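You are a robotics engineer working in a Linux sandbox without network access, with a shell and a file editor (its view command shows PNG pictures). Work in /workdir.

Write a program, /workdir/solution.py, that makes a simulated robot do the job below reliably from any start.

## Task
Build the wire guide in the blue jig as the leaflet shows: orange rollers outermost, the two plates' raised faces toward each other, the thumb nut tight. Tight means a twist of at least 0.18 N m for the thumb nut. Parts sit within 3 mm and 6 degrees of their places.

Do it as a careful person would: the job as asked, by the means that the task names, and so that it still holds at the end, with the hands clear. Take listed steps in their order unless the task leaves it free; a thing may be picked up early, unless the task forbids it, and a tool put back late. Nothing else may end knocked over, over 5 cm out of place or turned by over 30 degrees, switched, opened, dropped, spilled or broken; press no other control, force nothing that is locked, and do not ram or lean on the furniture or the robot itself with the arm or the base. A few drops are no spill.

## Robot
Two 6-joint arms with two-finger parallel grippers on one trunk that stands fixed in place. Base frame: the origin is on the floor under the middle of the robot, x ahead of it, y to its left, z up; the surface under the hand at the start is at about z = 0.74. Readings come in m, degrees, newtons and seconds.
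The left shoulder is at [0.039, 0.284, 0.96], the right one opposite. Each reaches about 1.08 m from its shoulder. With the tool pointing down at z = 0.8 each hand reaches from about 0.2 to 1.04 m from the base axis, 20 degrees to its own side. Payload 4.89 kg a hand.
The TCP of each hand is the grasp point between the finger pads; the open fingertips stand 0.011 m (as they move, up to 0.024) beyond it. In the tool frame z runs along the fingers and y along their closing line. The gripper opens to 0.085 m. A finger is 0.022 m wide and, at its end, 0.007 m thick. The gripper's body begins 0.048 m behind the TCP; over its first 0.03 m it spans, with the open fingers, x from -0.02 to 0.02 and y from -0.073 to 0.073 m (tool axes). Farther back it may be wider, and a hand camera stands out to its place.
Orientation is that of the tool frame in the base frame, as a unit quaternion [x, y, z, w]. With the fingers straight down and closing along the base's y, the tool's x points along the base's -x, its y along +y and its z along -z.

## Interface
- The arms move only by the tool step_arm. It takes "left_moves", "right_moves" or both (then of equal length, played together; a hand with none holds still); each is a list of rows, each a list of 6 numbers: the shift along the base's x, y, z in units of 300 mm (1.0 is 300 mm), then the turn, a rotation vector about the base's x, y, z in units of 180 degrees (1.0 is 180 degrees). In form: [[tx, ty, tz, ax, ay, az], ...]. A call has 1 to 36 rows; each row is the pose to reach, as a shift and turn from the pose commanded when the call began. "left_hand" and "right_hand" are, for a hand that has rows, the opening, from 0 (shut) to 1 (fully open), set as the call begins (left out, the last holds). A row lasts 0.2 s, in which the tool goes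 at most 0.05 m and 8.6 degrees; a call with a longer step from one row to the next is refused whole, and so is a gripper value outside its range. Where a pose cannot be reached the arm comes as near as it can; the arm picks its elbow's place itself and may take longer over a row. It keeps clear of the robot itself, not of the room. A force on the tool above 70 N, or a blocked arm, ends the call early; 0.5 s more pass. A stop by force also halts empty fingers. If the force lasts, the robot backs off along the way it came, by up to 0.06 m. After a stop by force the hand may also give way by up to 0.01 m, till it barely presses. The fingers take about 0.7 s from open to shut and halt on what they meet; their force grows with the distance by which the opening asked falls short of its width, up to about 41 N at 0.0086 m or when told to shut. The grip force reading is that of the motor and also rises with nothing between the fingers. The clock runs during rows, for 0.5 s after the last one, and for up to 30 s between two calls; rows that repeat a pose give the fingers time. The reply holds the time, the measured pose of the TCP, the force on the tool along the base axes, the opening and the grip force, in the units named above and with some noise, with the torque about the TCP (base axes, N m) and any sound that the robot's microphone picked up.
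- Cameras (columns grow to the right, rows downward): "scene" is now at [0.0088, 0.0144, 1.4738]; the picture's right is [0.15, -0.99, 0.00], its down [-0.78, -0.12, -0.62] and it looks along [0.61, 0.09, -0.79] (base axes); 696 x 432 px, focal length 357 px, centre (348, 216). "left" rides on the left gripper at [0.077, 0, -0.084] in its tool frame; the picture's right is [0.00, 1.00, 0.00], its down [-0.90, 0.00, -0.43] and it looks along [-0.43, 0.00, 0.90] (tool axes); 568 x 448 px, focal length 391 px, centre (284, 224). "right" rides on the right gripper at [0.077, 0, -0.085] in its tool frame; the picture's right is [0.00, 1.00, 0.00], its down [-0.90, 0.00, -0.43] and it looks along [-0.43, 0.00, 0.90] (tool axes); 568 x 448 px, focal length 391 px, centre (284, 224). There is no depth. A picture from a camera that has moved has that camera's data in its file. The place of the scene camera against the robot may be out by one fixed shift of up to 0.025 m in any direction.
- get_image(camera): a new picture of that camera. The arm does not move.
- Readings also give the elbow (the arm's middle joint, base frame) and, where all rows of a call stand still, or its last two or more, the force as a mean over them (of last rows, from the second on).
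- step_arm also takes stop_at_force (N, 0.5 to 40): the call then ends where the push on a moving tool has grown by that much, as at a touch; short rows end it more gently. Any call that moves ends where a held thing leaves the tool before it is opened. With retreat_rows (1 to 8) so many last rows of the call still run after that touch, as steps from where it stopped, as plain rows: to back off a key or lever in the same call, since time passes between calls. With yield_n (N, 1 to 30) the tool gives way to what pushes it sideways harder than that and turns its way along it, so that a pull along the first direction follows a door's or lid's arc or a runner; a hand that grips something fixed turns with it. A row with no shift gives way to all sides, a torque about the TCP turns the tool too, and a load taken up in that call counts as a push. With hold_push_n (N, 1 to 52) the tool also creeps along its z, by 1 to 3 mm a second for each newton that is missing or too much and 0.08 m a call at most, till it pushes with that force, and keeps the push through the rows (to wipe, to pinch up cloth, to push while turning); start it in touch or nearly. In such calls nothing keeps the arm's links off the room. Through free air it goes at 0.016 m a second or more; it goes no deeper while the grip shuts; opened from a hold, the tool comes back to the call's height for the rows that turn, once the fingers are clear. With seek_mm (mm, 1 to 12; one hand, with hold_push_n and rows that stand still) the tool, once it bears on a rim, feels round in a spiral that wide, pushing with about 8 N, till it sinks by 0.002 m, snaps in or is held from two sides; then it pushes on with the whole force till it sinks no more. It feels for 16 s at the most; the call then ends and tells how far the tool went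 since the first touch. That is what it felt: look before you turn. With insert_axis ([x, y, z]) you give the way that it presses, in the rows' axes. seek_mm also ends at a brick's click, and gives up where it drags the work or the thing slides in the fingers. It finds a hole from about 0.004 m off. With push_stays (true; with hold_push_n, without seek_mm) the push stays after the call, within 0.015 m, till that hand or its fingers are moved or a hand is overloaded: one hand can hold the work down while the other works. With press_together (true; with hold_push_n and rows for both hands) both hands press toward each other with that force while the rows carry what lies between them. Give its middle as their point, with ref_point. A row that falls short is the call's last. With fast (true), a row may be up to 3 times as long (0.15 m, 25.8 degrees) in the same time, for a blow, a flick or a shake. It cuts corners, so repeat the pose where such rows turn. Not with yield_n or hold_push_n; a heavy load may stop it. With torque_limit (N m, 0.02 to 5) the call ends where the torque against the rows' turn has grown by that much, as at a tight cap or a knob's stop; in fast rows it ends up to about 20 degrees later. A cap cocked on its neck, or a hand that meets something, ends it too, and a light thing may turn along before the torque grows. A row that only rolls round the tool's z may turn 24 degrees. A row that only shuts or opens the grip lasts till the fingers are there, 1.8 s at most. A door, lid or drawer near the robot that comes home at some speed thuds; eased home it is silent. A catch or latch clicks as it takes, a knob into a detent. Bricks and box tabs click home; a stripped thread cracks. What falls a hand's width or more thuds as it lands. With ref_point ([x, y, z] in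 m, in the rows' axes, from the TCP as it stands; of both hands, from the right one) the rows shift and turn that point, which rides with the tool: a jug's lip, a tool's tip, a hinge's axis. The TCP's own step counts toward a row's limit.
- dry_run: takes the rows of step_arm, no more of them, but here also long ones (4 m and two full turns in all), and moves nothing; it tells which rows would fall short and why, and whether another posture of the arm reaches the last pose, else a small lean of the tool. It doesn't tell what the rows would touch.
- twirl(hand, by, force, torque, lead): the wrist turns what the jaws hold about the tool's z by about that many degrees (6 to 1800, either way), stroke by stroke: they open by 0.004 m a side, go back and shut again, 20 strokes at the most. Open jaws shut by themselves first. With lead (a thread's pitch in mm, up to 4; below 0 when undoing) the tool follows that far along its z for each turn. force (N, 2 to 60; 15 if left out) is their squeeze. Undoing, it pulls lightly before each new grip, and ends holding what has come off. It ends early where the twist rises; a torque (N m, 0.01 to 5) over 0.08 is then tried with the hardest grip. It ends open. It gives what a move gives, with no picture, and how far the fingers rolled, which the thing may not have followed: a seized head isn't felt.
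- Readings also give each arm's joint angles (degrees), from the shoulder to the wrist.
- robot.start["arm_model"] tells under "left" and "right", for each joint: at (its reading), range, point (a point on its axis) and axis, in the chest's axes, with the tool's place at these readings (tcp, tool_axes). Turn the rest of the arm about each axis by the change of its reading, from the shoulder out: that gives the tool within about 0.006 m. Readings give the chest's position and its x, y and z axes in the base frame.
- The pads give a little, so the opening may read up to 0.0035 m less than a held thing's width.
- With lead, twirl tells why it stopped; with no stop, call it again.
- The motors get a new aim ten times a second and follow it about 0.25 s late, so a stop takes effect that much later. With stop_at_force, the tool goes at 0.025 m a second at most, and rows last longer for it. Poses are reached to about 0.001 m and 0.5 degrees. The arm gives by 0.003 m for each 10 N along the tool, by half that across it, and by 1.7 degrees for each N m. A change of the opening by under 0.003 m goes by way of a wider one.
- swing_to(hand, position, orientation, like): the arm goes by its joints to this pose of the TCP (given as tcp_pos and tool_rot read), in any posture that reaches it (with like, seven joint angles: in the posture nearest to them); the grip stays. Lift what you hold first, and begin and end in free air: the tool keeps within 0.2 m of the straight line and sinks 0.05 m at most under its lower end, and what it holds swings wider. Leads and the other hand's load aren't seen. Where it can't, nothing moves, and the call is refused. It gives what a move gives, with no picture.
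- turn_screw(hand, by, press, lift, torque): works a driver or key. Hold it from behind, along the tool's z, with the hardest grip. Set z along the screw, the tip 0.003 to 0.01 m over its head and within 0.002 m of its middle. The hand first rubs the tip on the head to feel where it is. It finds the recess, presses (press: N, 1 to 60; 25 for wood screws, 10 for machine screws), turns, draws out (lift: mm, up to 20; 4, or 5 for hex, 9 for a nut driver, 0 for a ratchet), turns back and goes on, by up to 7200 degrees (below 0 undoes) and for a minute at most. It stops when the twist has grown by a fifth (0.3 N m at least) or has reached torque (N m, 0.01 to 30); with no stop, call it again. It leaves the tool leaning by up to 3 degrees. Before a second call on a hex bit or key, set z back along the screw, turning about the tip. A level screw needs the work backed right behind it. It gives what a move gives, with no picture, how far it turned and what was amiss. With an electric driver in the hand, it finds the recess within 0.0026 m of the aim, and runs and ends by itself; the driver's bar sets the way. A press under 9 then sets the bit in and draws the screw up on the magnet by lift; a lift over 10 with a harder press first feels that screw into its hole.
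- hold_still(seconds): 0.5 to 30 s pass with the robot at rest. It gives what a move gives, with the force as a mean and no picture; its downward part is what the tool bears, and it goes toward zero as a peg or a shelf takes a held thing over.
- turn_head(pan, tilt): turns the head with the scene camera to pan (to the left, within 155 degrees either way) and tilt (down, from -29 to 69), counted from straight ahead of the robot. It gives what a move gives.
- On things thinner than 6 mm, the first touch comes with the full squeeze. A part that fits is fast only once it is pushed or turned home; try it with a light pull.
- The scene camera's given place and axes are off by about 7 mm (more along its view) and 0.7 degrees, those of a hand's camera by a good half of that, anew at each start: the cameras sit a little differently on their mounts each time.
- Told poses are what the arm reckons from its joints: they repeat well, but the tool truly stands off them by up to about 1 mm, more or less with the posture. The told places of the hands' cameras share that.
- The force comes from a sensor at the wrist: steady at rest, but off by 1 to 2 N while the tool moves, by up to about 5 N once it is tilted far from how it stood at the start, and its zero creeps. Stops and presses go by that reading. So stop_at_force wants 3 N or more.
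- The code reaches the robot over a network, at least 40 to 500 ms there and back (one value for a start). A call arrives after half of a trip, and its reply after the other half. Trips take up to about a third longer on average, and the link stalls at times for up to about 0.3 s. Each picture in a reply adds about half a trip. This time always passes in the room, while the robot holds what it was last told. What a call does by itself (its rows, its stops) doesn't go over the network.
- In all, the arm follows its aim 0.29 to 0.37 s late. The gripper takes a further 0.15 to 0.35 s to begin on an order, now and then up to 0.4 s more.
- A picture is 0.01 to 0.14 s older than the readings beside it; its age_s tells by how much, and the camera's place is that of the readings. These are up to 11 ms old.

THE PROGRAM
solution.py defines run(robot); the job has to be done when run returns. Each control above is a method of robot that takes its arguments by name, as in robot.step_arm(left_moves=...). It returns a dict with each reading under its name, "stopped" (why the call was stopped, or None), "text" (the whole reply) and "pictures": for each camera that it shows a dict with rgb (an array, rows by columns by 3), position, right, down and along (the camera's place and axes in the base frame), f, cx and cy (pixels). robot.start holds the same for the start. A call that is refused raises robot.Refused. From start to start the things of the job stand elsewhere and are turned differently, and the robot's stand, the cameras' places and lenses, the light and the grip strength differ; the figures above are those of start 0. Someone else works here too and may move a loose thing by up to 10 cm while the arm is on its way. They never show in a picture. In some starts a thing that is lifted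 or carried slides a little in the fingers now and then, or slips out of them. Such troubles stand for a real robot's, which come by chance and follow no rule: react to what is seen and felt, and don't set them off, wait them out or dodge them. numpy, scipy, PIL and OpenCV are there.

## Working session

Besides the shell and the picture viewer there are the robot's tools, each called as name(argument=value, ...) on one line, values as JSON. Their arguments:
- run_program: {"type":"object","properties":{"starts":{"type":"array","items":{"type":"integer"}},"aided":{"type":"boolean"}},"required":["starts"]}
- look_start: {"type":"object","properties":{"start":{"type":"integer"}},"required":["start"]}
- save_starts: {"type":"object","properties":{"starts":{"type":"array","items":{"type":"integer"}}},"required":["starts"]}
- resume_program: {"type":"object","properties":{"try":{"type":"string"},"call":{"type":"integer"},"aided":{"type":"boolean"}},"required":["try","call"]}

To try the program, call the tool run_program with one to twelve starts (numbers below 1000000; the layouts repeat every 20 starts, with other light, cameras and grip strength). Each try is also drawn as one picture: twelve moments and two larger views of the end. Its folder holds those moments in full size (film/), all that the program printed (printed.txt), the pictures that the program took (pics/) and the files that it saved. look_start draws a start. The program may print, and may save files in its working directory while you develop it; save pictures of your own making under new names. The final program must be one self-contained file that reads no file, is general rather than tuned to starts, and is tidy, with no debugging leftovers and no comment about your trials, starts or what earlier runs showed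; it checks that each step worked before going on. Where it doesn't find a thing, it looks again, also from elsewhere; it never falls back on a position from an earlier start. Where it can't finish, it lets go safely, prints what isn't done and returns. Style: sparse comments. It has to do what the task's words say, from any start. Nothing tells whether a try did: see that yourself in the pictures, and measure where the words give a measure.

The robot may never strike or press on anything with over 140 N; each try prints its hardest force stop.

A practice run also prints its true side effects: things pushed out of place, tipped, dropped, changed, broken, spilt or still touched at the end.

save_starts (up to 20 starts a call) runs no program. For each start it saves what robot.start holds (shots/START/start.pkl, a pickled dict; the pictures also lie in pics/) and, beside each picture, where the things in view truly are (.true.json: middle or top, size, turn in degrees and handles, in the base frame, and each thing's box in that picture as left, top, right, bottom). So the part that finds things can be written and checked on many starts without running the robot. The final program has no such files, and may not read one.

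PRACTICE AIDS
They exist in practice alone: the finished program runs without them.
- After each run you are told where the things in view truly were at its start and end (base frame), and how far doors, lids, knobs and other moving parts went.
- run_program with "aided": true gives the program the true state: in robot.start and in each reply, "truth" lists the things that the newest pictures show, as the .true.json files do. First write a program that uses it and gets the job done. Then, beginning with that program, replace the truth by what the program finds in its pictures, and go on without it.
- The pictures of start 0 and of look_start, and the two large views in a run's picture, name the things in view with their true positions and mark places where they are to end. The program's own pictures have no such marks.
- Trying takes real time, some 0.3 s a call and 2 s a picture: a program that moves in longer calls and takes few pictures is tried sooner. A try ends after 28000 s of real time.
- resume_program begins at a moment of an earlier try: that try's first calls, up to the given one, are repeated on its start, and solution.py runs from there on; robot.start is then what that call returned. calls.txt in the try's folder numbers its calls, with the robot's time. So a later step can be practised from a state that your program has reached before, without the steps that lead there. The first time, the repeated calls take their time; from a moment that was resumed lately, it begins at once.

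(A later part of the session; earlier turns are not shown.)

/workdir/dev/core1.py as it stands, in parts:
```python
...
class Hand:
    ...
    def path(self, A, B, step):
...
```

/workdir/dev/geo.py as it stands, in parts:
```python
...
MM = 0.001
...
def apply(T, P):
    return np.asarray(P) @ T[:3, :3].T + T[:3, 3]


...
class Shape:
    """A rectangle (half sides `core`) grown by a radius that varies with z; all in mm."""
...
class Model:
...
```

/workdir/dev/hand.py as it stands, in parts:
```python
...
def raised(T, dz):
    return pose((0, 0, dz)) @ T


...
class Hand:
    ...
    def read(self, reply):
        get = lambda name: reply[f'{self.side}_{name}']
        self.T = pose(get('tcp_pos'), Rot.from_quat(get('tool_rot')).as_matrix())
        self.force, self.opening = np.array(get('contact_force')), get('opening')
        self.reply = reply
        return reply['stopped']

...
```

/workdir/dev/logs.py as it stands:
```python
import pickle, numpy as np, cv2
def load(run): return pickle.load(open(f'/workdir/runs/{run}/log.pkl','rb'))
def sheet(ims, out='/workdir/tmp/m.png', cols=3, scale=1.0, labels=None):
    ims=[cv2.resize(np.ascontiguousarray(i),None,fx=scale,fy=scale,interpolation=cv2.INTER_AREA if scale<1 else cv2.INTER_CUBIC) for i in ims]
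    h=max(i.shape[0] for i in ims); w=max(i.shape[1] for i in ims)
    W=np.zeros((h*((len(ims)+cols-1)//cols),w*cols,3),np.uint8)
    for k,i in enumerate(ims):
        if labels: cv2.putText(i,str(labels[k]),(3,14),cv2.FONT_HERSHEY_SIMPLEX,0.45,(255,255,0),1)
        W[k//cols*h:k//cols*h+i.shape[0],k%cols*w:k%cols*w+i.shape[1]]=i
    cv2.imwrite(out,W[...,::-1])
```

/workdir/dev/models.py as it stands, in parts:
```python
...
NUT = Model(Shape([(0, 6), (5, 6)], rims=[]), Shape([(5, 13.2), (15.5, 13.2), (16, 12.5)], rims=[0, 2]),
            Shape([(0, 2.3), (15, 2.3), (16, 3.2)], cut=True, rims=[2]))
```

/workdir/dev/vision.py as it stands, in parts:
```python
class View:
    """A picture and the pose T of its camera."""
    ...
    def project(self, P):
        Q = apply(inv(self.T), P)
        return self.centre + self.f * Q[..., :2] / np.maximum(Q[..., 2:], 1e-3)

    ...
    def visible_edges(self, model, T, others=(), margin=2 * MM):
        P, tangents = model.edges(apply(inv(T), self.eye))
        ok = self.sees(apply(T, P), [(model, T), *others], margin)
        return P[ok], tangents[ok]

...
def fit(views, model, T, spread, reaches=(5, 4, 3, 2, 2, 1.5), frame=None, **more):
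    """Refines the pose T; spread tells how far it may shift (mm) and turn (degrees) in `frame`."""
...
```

```bash
cd /workdir && python3 -c "
import sys; sys.path.insert(0,'dev')
from logs import *
S=pickle.load(open('tmp/survey.pkl','rb'))
print(type(S), list(S.keys()) if isinstance(S,dict) else len(S))
k=list(S.keys())[3]
print([e['tag'] for e in S[k]])
sheet([e['pic']['rgb'] for e in S[k][:6]],cols=3,scale=0.9)
print(k)
for t in S[k][5]['truth']: print(t)
"; ls shots | head -30; ls shots/0 shots/0/pics
```

```text
<class 'dict'> ['007_start1', '008_start2', '008_start3', '008_start5', '009_start10', '009_start11', '009_start12', '009_start13', '009_start14', '009_start15', '009_start17', '009_start4', '009_start6', '009_start7', '009_start8', '009_start9']
['survey', 'survey', 'survey', 'survey', 'survey', 'survey', 'cal', 'cal', 'cal', 'cal', 'bolt find', 'plate1 find', 'plate1 find', 'pin3 find', 'pin2 find', 'pin1 find', 'pin0 find', 'roller3 find', 'roller2 find', 'roller1 relay find', 'roller1 find', 'roller0 find', 'spacer find', 'plate2 find', 'nut find']
008_start5
{'name': 'square head bolt', 'centre': [0.637, -0.115, 0.783], 'size': [0.012, 0.012, 0.063], 'yaw': -101.0, 'tilt': 0, 'foot_top_z': [0.752, 0.815]}
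{'name': 'rail plate', 'centre': [0.451, 0.286, 0.746], 'size': [0.148, 0.038, 0.012], 'yaw': -84.0, 'tilt': 0, 'foot_top_z': [0.74, 0.752]}
{'name': 'rail plate', 'centre': [0.687, 0.282, 0.746], 'size': [0.148, 0.038, 0.012], 'yaw': -110.0, 'tilt': 180, 'foot_top_z': [0.74, 0.752]}
{'name': 'axle pin', 'centre': [0.63, -0.155, 0.769], 'size': [0.008, 0.008, 0.05], 'yaw': -101.0, 'tilt': 0, 'foot_top_z': [0.744, 0.794]}
{'name': 'orange roller', 'centre': [0.686, -0.096, 0.752], 'size': [0.018, 0.017, 0.024], 'yaw': -38.0, 'tilt': 0, 'foot_top_z': [0.74, 0.764]}
{'name': 'axle pin', 'centre': [0.623, -0.194, 0.769], 'size': [0.008, 0.008, 0.05], 'yaw': -101.0, 'tilt': 0, 'foot_top_z': [0.744, 0.794]}
{'name': 'white roller', 'centre': [0.528, 0.195, 0.752], 'size': [0.018, 0.017, 0.024], 'yaw': -6.0, 'tilt': 0, 'foot_top_z': [0.74, 0.764]}
{'name': 'axle pin', 'centre': [0.615, -0.233, 0.769], 'size': [0.008, 0.008, 0.05], 'yaw': -101.0, 'tilt': 0, 'foot_top_z': [0.744, 0.794]}
{'name': 'white roller', 'centre': [0.833, -0.113, 0.752], 'size': [0.018, 0.017, 0.024], 'yaw': -106.0, 'tilt': 0, 'foot_top_z': [0.74, 0.764]}
{'name': 'axle pin', 'centre': [0.608, -0.272, 0.769], 'size': [0.008, 0.008, 0.05], 'yaw': -101.0, 'tilt': 0, 'foot_top_z': [0.744, 0.794]}
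{'name': 'orange roller', 'centre': [0.381, -0.109, 0.752], 'size': [0.018, 0.017, 0.024], 'yaw': 52.0, 'tilt': 0, 'foot_top_z': [0.74, 0.764]}
{'name': 'spacer', 'centre': [0.538, -0.132, 0.753], 'size': [0.026, 0.025, 0.026], 'yaw': 165.0, 'tilt': 0, 'foot_top_z': [0.74, 0.766]}
{'name': 'thumb nut', 'centre': [0.73, 0.169, 0.748], 'size': [0.027, 0.026, 0.016], 'yaw': 177.0, 'tilt': 0, 'foot_top_z': [0.74, 0.756]}
{'name': 'leaflet', 'centre': [0.892, 0.155, 0.873], 'size': [0.42, 0.193, 0.265], 'yaw': -94.0, 'tilt': 0, 'foot_top_z': [0.74, 1.005]}
{'name': 'axle stand', 'centre': [0.623, -0.194, 0.75], 'size': [0.196, 0.036, 0.02], 'yaw': -101.0, 'tilt': 0, 'foot_top_z': [0.74, 0.76]}
0
1
10
11
12
13
14
15
16
17
18
19
2
3
4
5
6
7
8
9
shots/0:
pics
start.pkl

shots/0/pics:
000_left.json
000_left.png
000_left.true.json
000_right.json
000_right.png
000_right.true.json
000_scene.json
000_scene.png
000_scene.true.json
```

View /workdir/tmp/m.png

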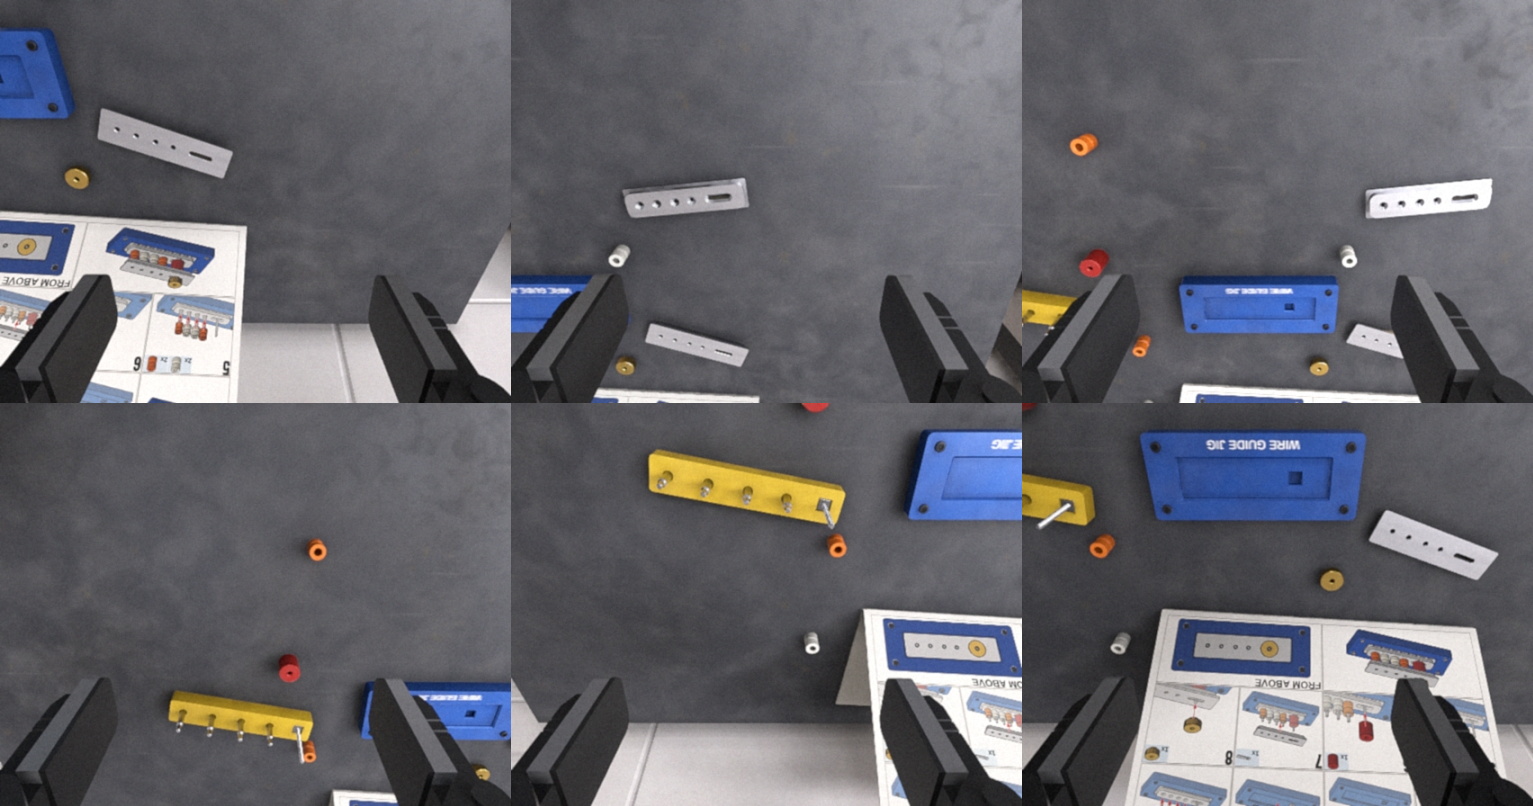

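View /workdir/start0/pics/000_scene.png

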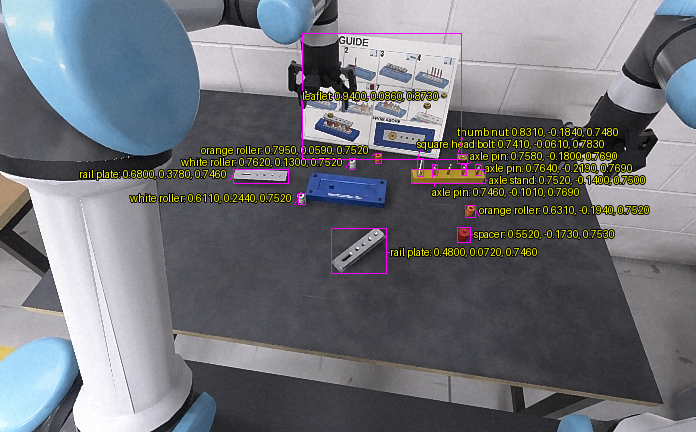

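```bash
cd /workdir && cat > dev/ns.py <<'E'
import sys; sys.path.insert(0,'/workdir/dev')
from logs import *
for f in ('geo','models','vision','hand'): exec(open(f'/workdir/dev/{f}.py').read())
def mk(e):
    v=View(e['pic'],e['tool']@e['mount']); v.tool,v.opening=e['tool'],e['opening']; return v
def crop(v,P,r,scale=4,draw=None):
    c=v.project(np.array(P)); M=np.array([[scale,0,r*scale-c[0]*scale],[0,scale,r*scale-c[1]*scale]])
    im=cv2.warpAffine(v.rgb,M,(2*r*scale,2*r*scale),flags=cv2.INTER_CUBIC)
    if draw is not None:
        for q in v.project(draw)@M[:,:2].T+M[:,2]: cv2.circle(im,tuple(np.round(q).astype(int)),1,(0,255,0),-1)
    return im
E
python3 -c "
exec(open('dev/ns.py').read())
S=pickle.load(open('tmp/survey.pkl','rb'))
ims=[]
for k in S:
    es=[e for e in S[k] if e['tag']=='nut find']
    if not es: continue
    e=es[-1]; v=mk(e)
    T,s=fit([v],NUT,e['T'],[5,5,0.3,0,0,0]); print(k,s)
    P,_=v.visible_edges(NUT,T)
    if len(ims)<8: ims+= [crop(v,apply(T,(0,0,0.01)),60,3),crop(v,apply(T,(0,0,0.01)),60,3,apply(T,P))]
sheet(ims,cols=4)
"
```

```text
007_start1 0.5894736842105263
008_start2 0.5052631578947369
008_start3 0.49473684210526314
008_start5 0.28125
009_start10 0.5789473684210527
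009_start11 0.6770833333333334
009_start12 0.5208333333333334
009_start13 0.3229166666666667
009_start14 0.5833333333333334
009_start15 0.45263157894736844
009_start4 0.5416666666666666
009_start6 0.5368421052631579
009_start7 0.0
009_start8 0.4895833333333333
```

View /workdir/tmp/m.png

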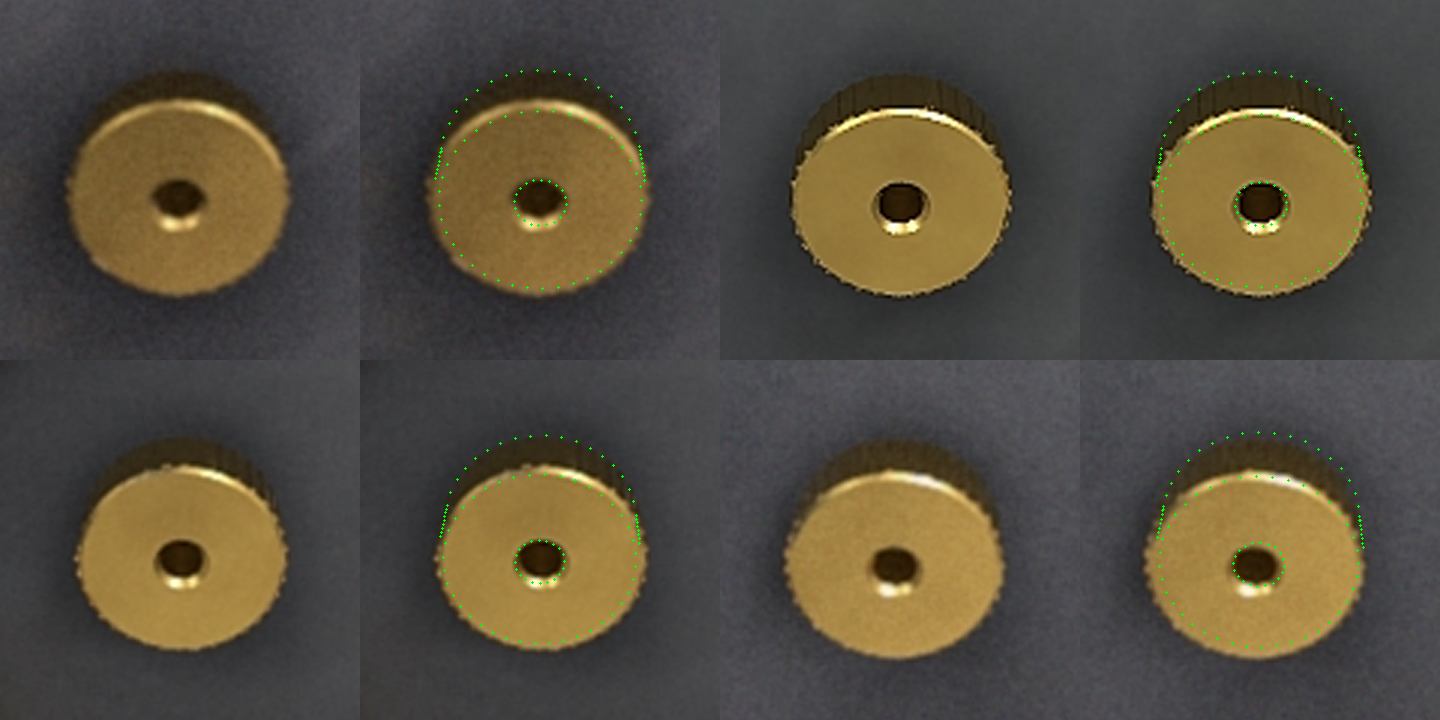

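```bash
cd /workdir && python3 -c "
exec(open('dev/ns.py').read())
S=pickle.load(open('tmp/survey.pkl','rb'))
data=[]
for k in S:
    es=[e for e in S[k] if e['tag']=='nut find']
    if not es or k in ('009_start7',): continue
    e=es[-1]; data.append((mk(e),raised(e['T'],0.0004)))
def model(p):
    r0,z0,r1,z1,rc,rh,zh=p
    return Model(Shape([(0, 6), (z0, 6)], rims=[]), Shape([(z0, r0), (z1, r1), (16, r1-(16-z1))], rims=[0, 1]),
            Shape([(0, rh), (zh, rh), (16, rc)], cut=True, rims=[1,2]))
def sc(p):
    m=model(p); return np.mean([fit([v],m,T,[5,5,0.3,0,0,0],reaches=(5,3,2,1.5))[1] for v,T in data])
p=np.array([13.1,5.5,13.1,15.3,3.4,2.5,15.0]); b=sc(p); print(b)
for it in range(2):
  for i in range(7):
    for d in (-0.6,-0.3,0.3,0.6,-0.15,0.15):
        q=p.copy(); q[i]+=d
        if q[3]>15.95 or q[6]>15.9: continue
        s=sc(q)
        if s>b: p,b=q,s
  print(p,b)
"
python3 -c "
exec(open('dev/ns.py').read())
ims=[]
for r in ('008_start2','009_start12'):
  L=load(r)
  for e in L:
    if e['tag'] in('nut lifted','nut on','nut done'):
        v=mk(e); T=e['tool']@e['held'] if 'held' in e else e['goal']
        ims.append(crop(v,apply(T,(0,0,0.004)),75,2))
    if e['tag'] in('bolt lifted','bolt done','bolt find'):
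        v=mk(e); T=e['tool']@e['held'] if 'held' in e else e['goal'] if 'goal' in e else e['T']
        ims.append(crop(v,apply(T,(0,0,0.03)),75,2))
sheet(ims,cols=6)
"
```

```text
0.59736040986041
[13.4   5.65 13.55 15.    3.4   2.95 14.55] 0.8748160801240356
[13.7   5.65 13.55 15.    3.4   2.95 13.95] 0.8837295519231562
```

View /workdir/tmp/m.png

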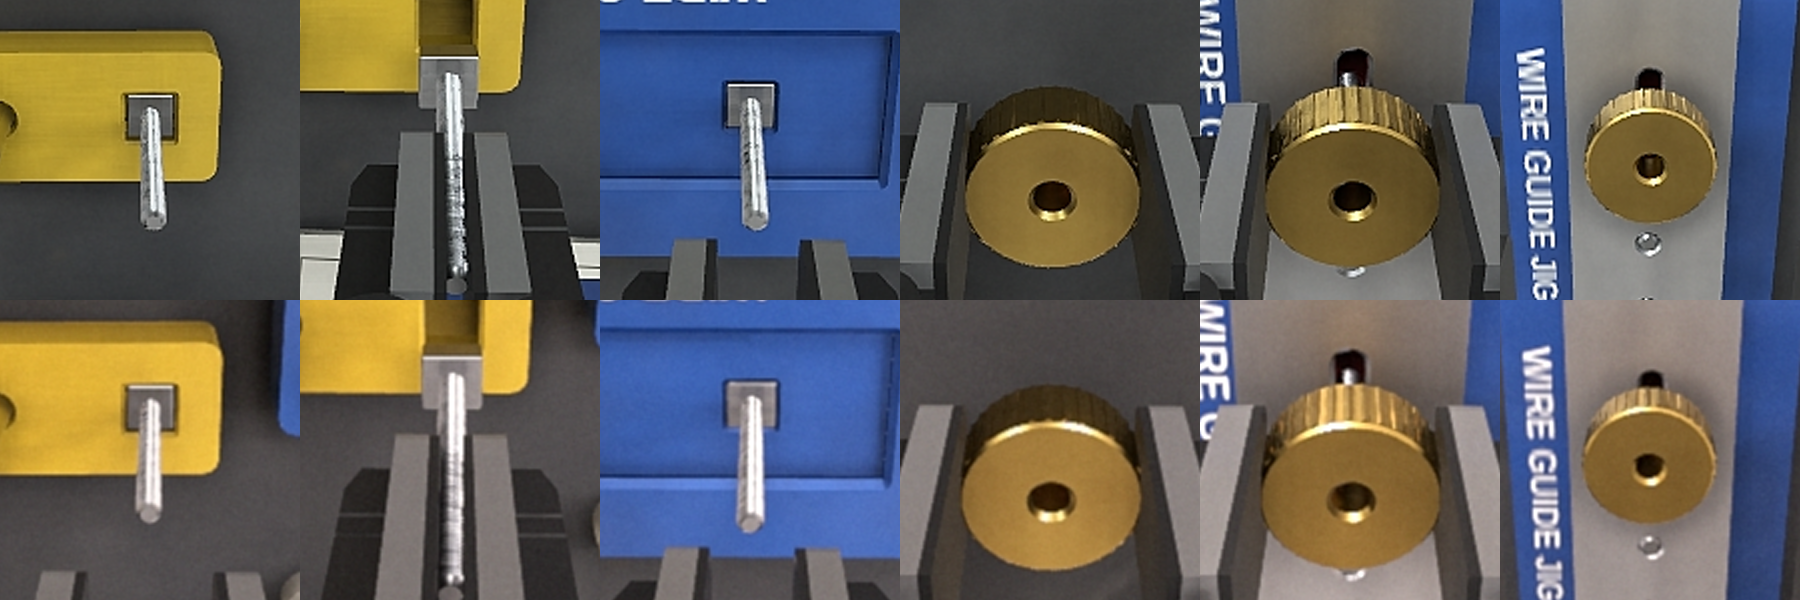

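```bash
cd /workdir && python3 -c "
exec(open('dev/ns.py').read())
import glob,os
D=[]
for r in sorted(glob.glob('runs/00[789]*')):
  L=load(os.path.basename(r))
  for e in L:
    if e['tag']=='bolt lifted':
        D.append((mk(e),e['tool']@e['held']))
    if e['tag']=='plate1 above':
        print(r,[ (t['centre'],t['foot_top_z']) for t in e['truth'] if 'bolt' in t['name']])
pickle.dump(D,open('tmp/bolt.pkl','wb')) if 0 else None
def model(p):
    a,h,r,L,c=p
    return Model(Shape([(0, 0.3), (h, 0.3)], core=(a, a)), Shape([(h, r), (L-c, r), (L, r-c)], rims=[1,2]))
def sc(p,show=False):
    m=model(p); out=[fit([v],m,T,[2,2,2,0,0,2],reaches=(5,3,2,1.5),margin=0.3*MM) for v,T in D]
    if show: print(np.round([(o[0][2,3]-d[1][2,3])*1000 for o,d in zip(out,D)],1))
    return np.mean([o[1] for o in out])
p=np.array([5.7,5,2.45,63,0.7]); b=sc(p,True); print(b)
for it in range(2):
  for i in range(5):
    for d in (-1,1,-0.5,0.5,-0.2,0.2):
        q=p.copy(); q[i]+=d
        if q[4]<0.1: continue
        s=sc(q)
        if s>b: p,b=q,s
  print(p,b)
sc(p,True)
"
```

```text
runs/007_start1 []
runs/008_start2 [([0.71, 0.221, 0.781], [0.75, 0.813])]
runs/008_start3 [([0.61, 0.271, 0.781], [0.75, 0.813])]
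runs/008_start5 [([0.61, 0.12, 0.781], [0.75, 0.813])]
runs/009_start10 [([0.71, 0.221, 0.781], [0.75, 0.813])]
runs/009_start11 [([0.61, 0.22, 0.781], [0.75, 0.813])]
runs/009_start12 [([0.61, 0.171, 0.781], [0.75, 0.813])]
runs/009_start13 [([0.61, 0.271, 0.781], [0.75, 0.813])]
runs/009_start14 [([0.681, 0.23, 0.762], [0.755, 0.77])]
runs/009_start15 [([0.71, 0.17, 0.781], [0.75, 0.813])]
runs/009_start17 [([0.852, 0.121, 0.744], [0.736, 0.752])]
runs/009_start4 []
runs/009_start6 [([0.66, 0.22, 0.781], [0.75, 0.813])]
runs/009_start7 [([0.61, 0.271, 0.781], [0.75, 0.813])]
runs/009_start8 [([0.71, 0.27, 0.781], [0.75, 0.813])]
runs/009_start9 [([0.76, 0.27, 0.781], [0.75, 0.813])]
[-1.4 -1.6 -1.  -1.4 -1.4 -1.  -1.9 -0.7 -1.6 -1.1  0.1 -1.2 -0.7 -0.8
 -1.5 -1. ]
0.8268477870537037
[ 5.7   4.7   2.45 62.3   1.  ] 0.8513237393846036
[ 5.5   4.7   2.45 62.3   1.  ] 0.855832524004043
[-0.3  0.4 -0.7  0.3  0.7 -0.7  0.1  0.4 -0.1  0.1 -0.7  0.8  0.1  0.3
  0.   1.1]
```

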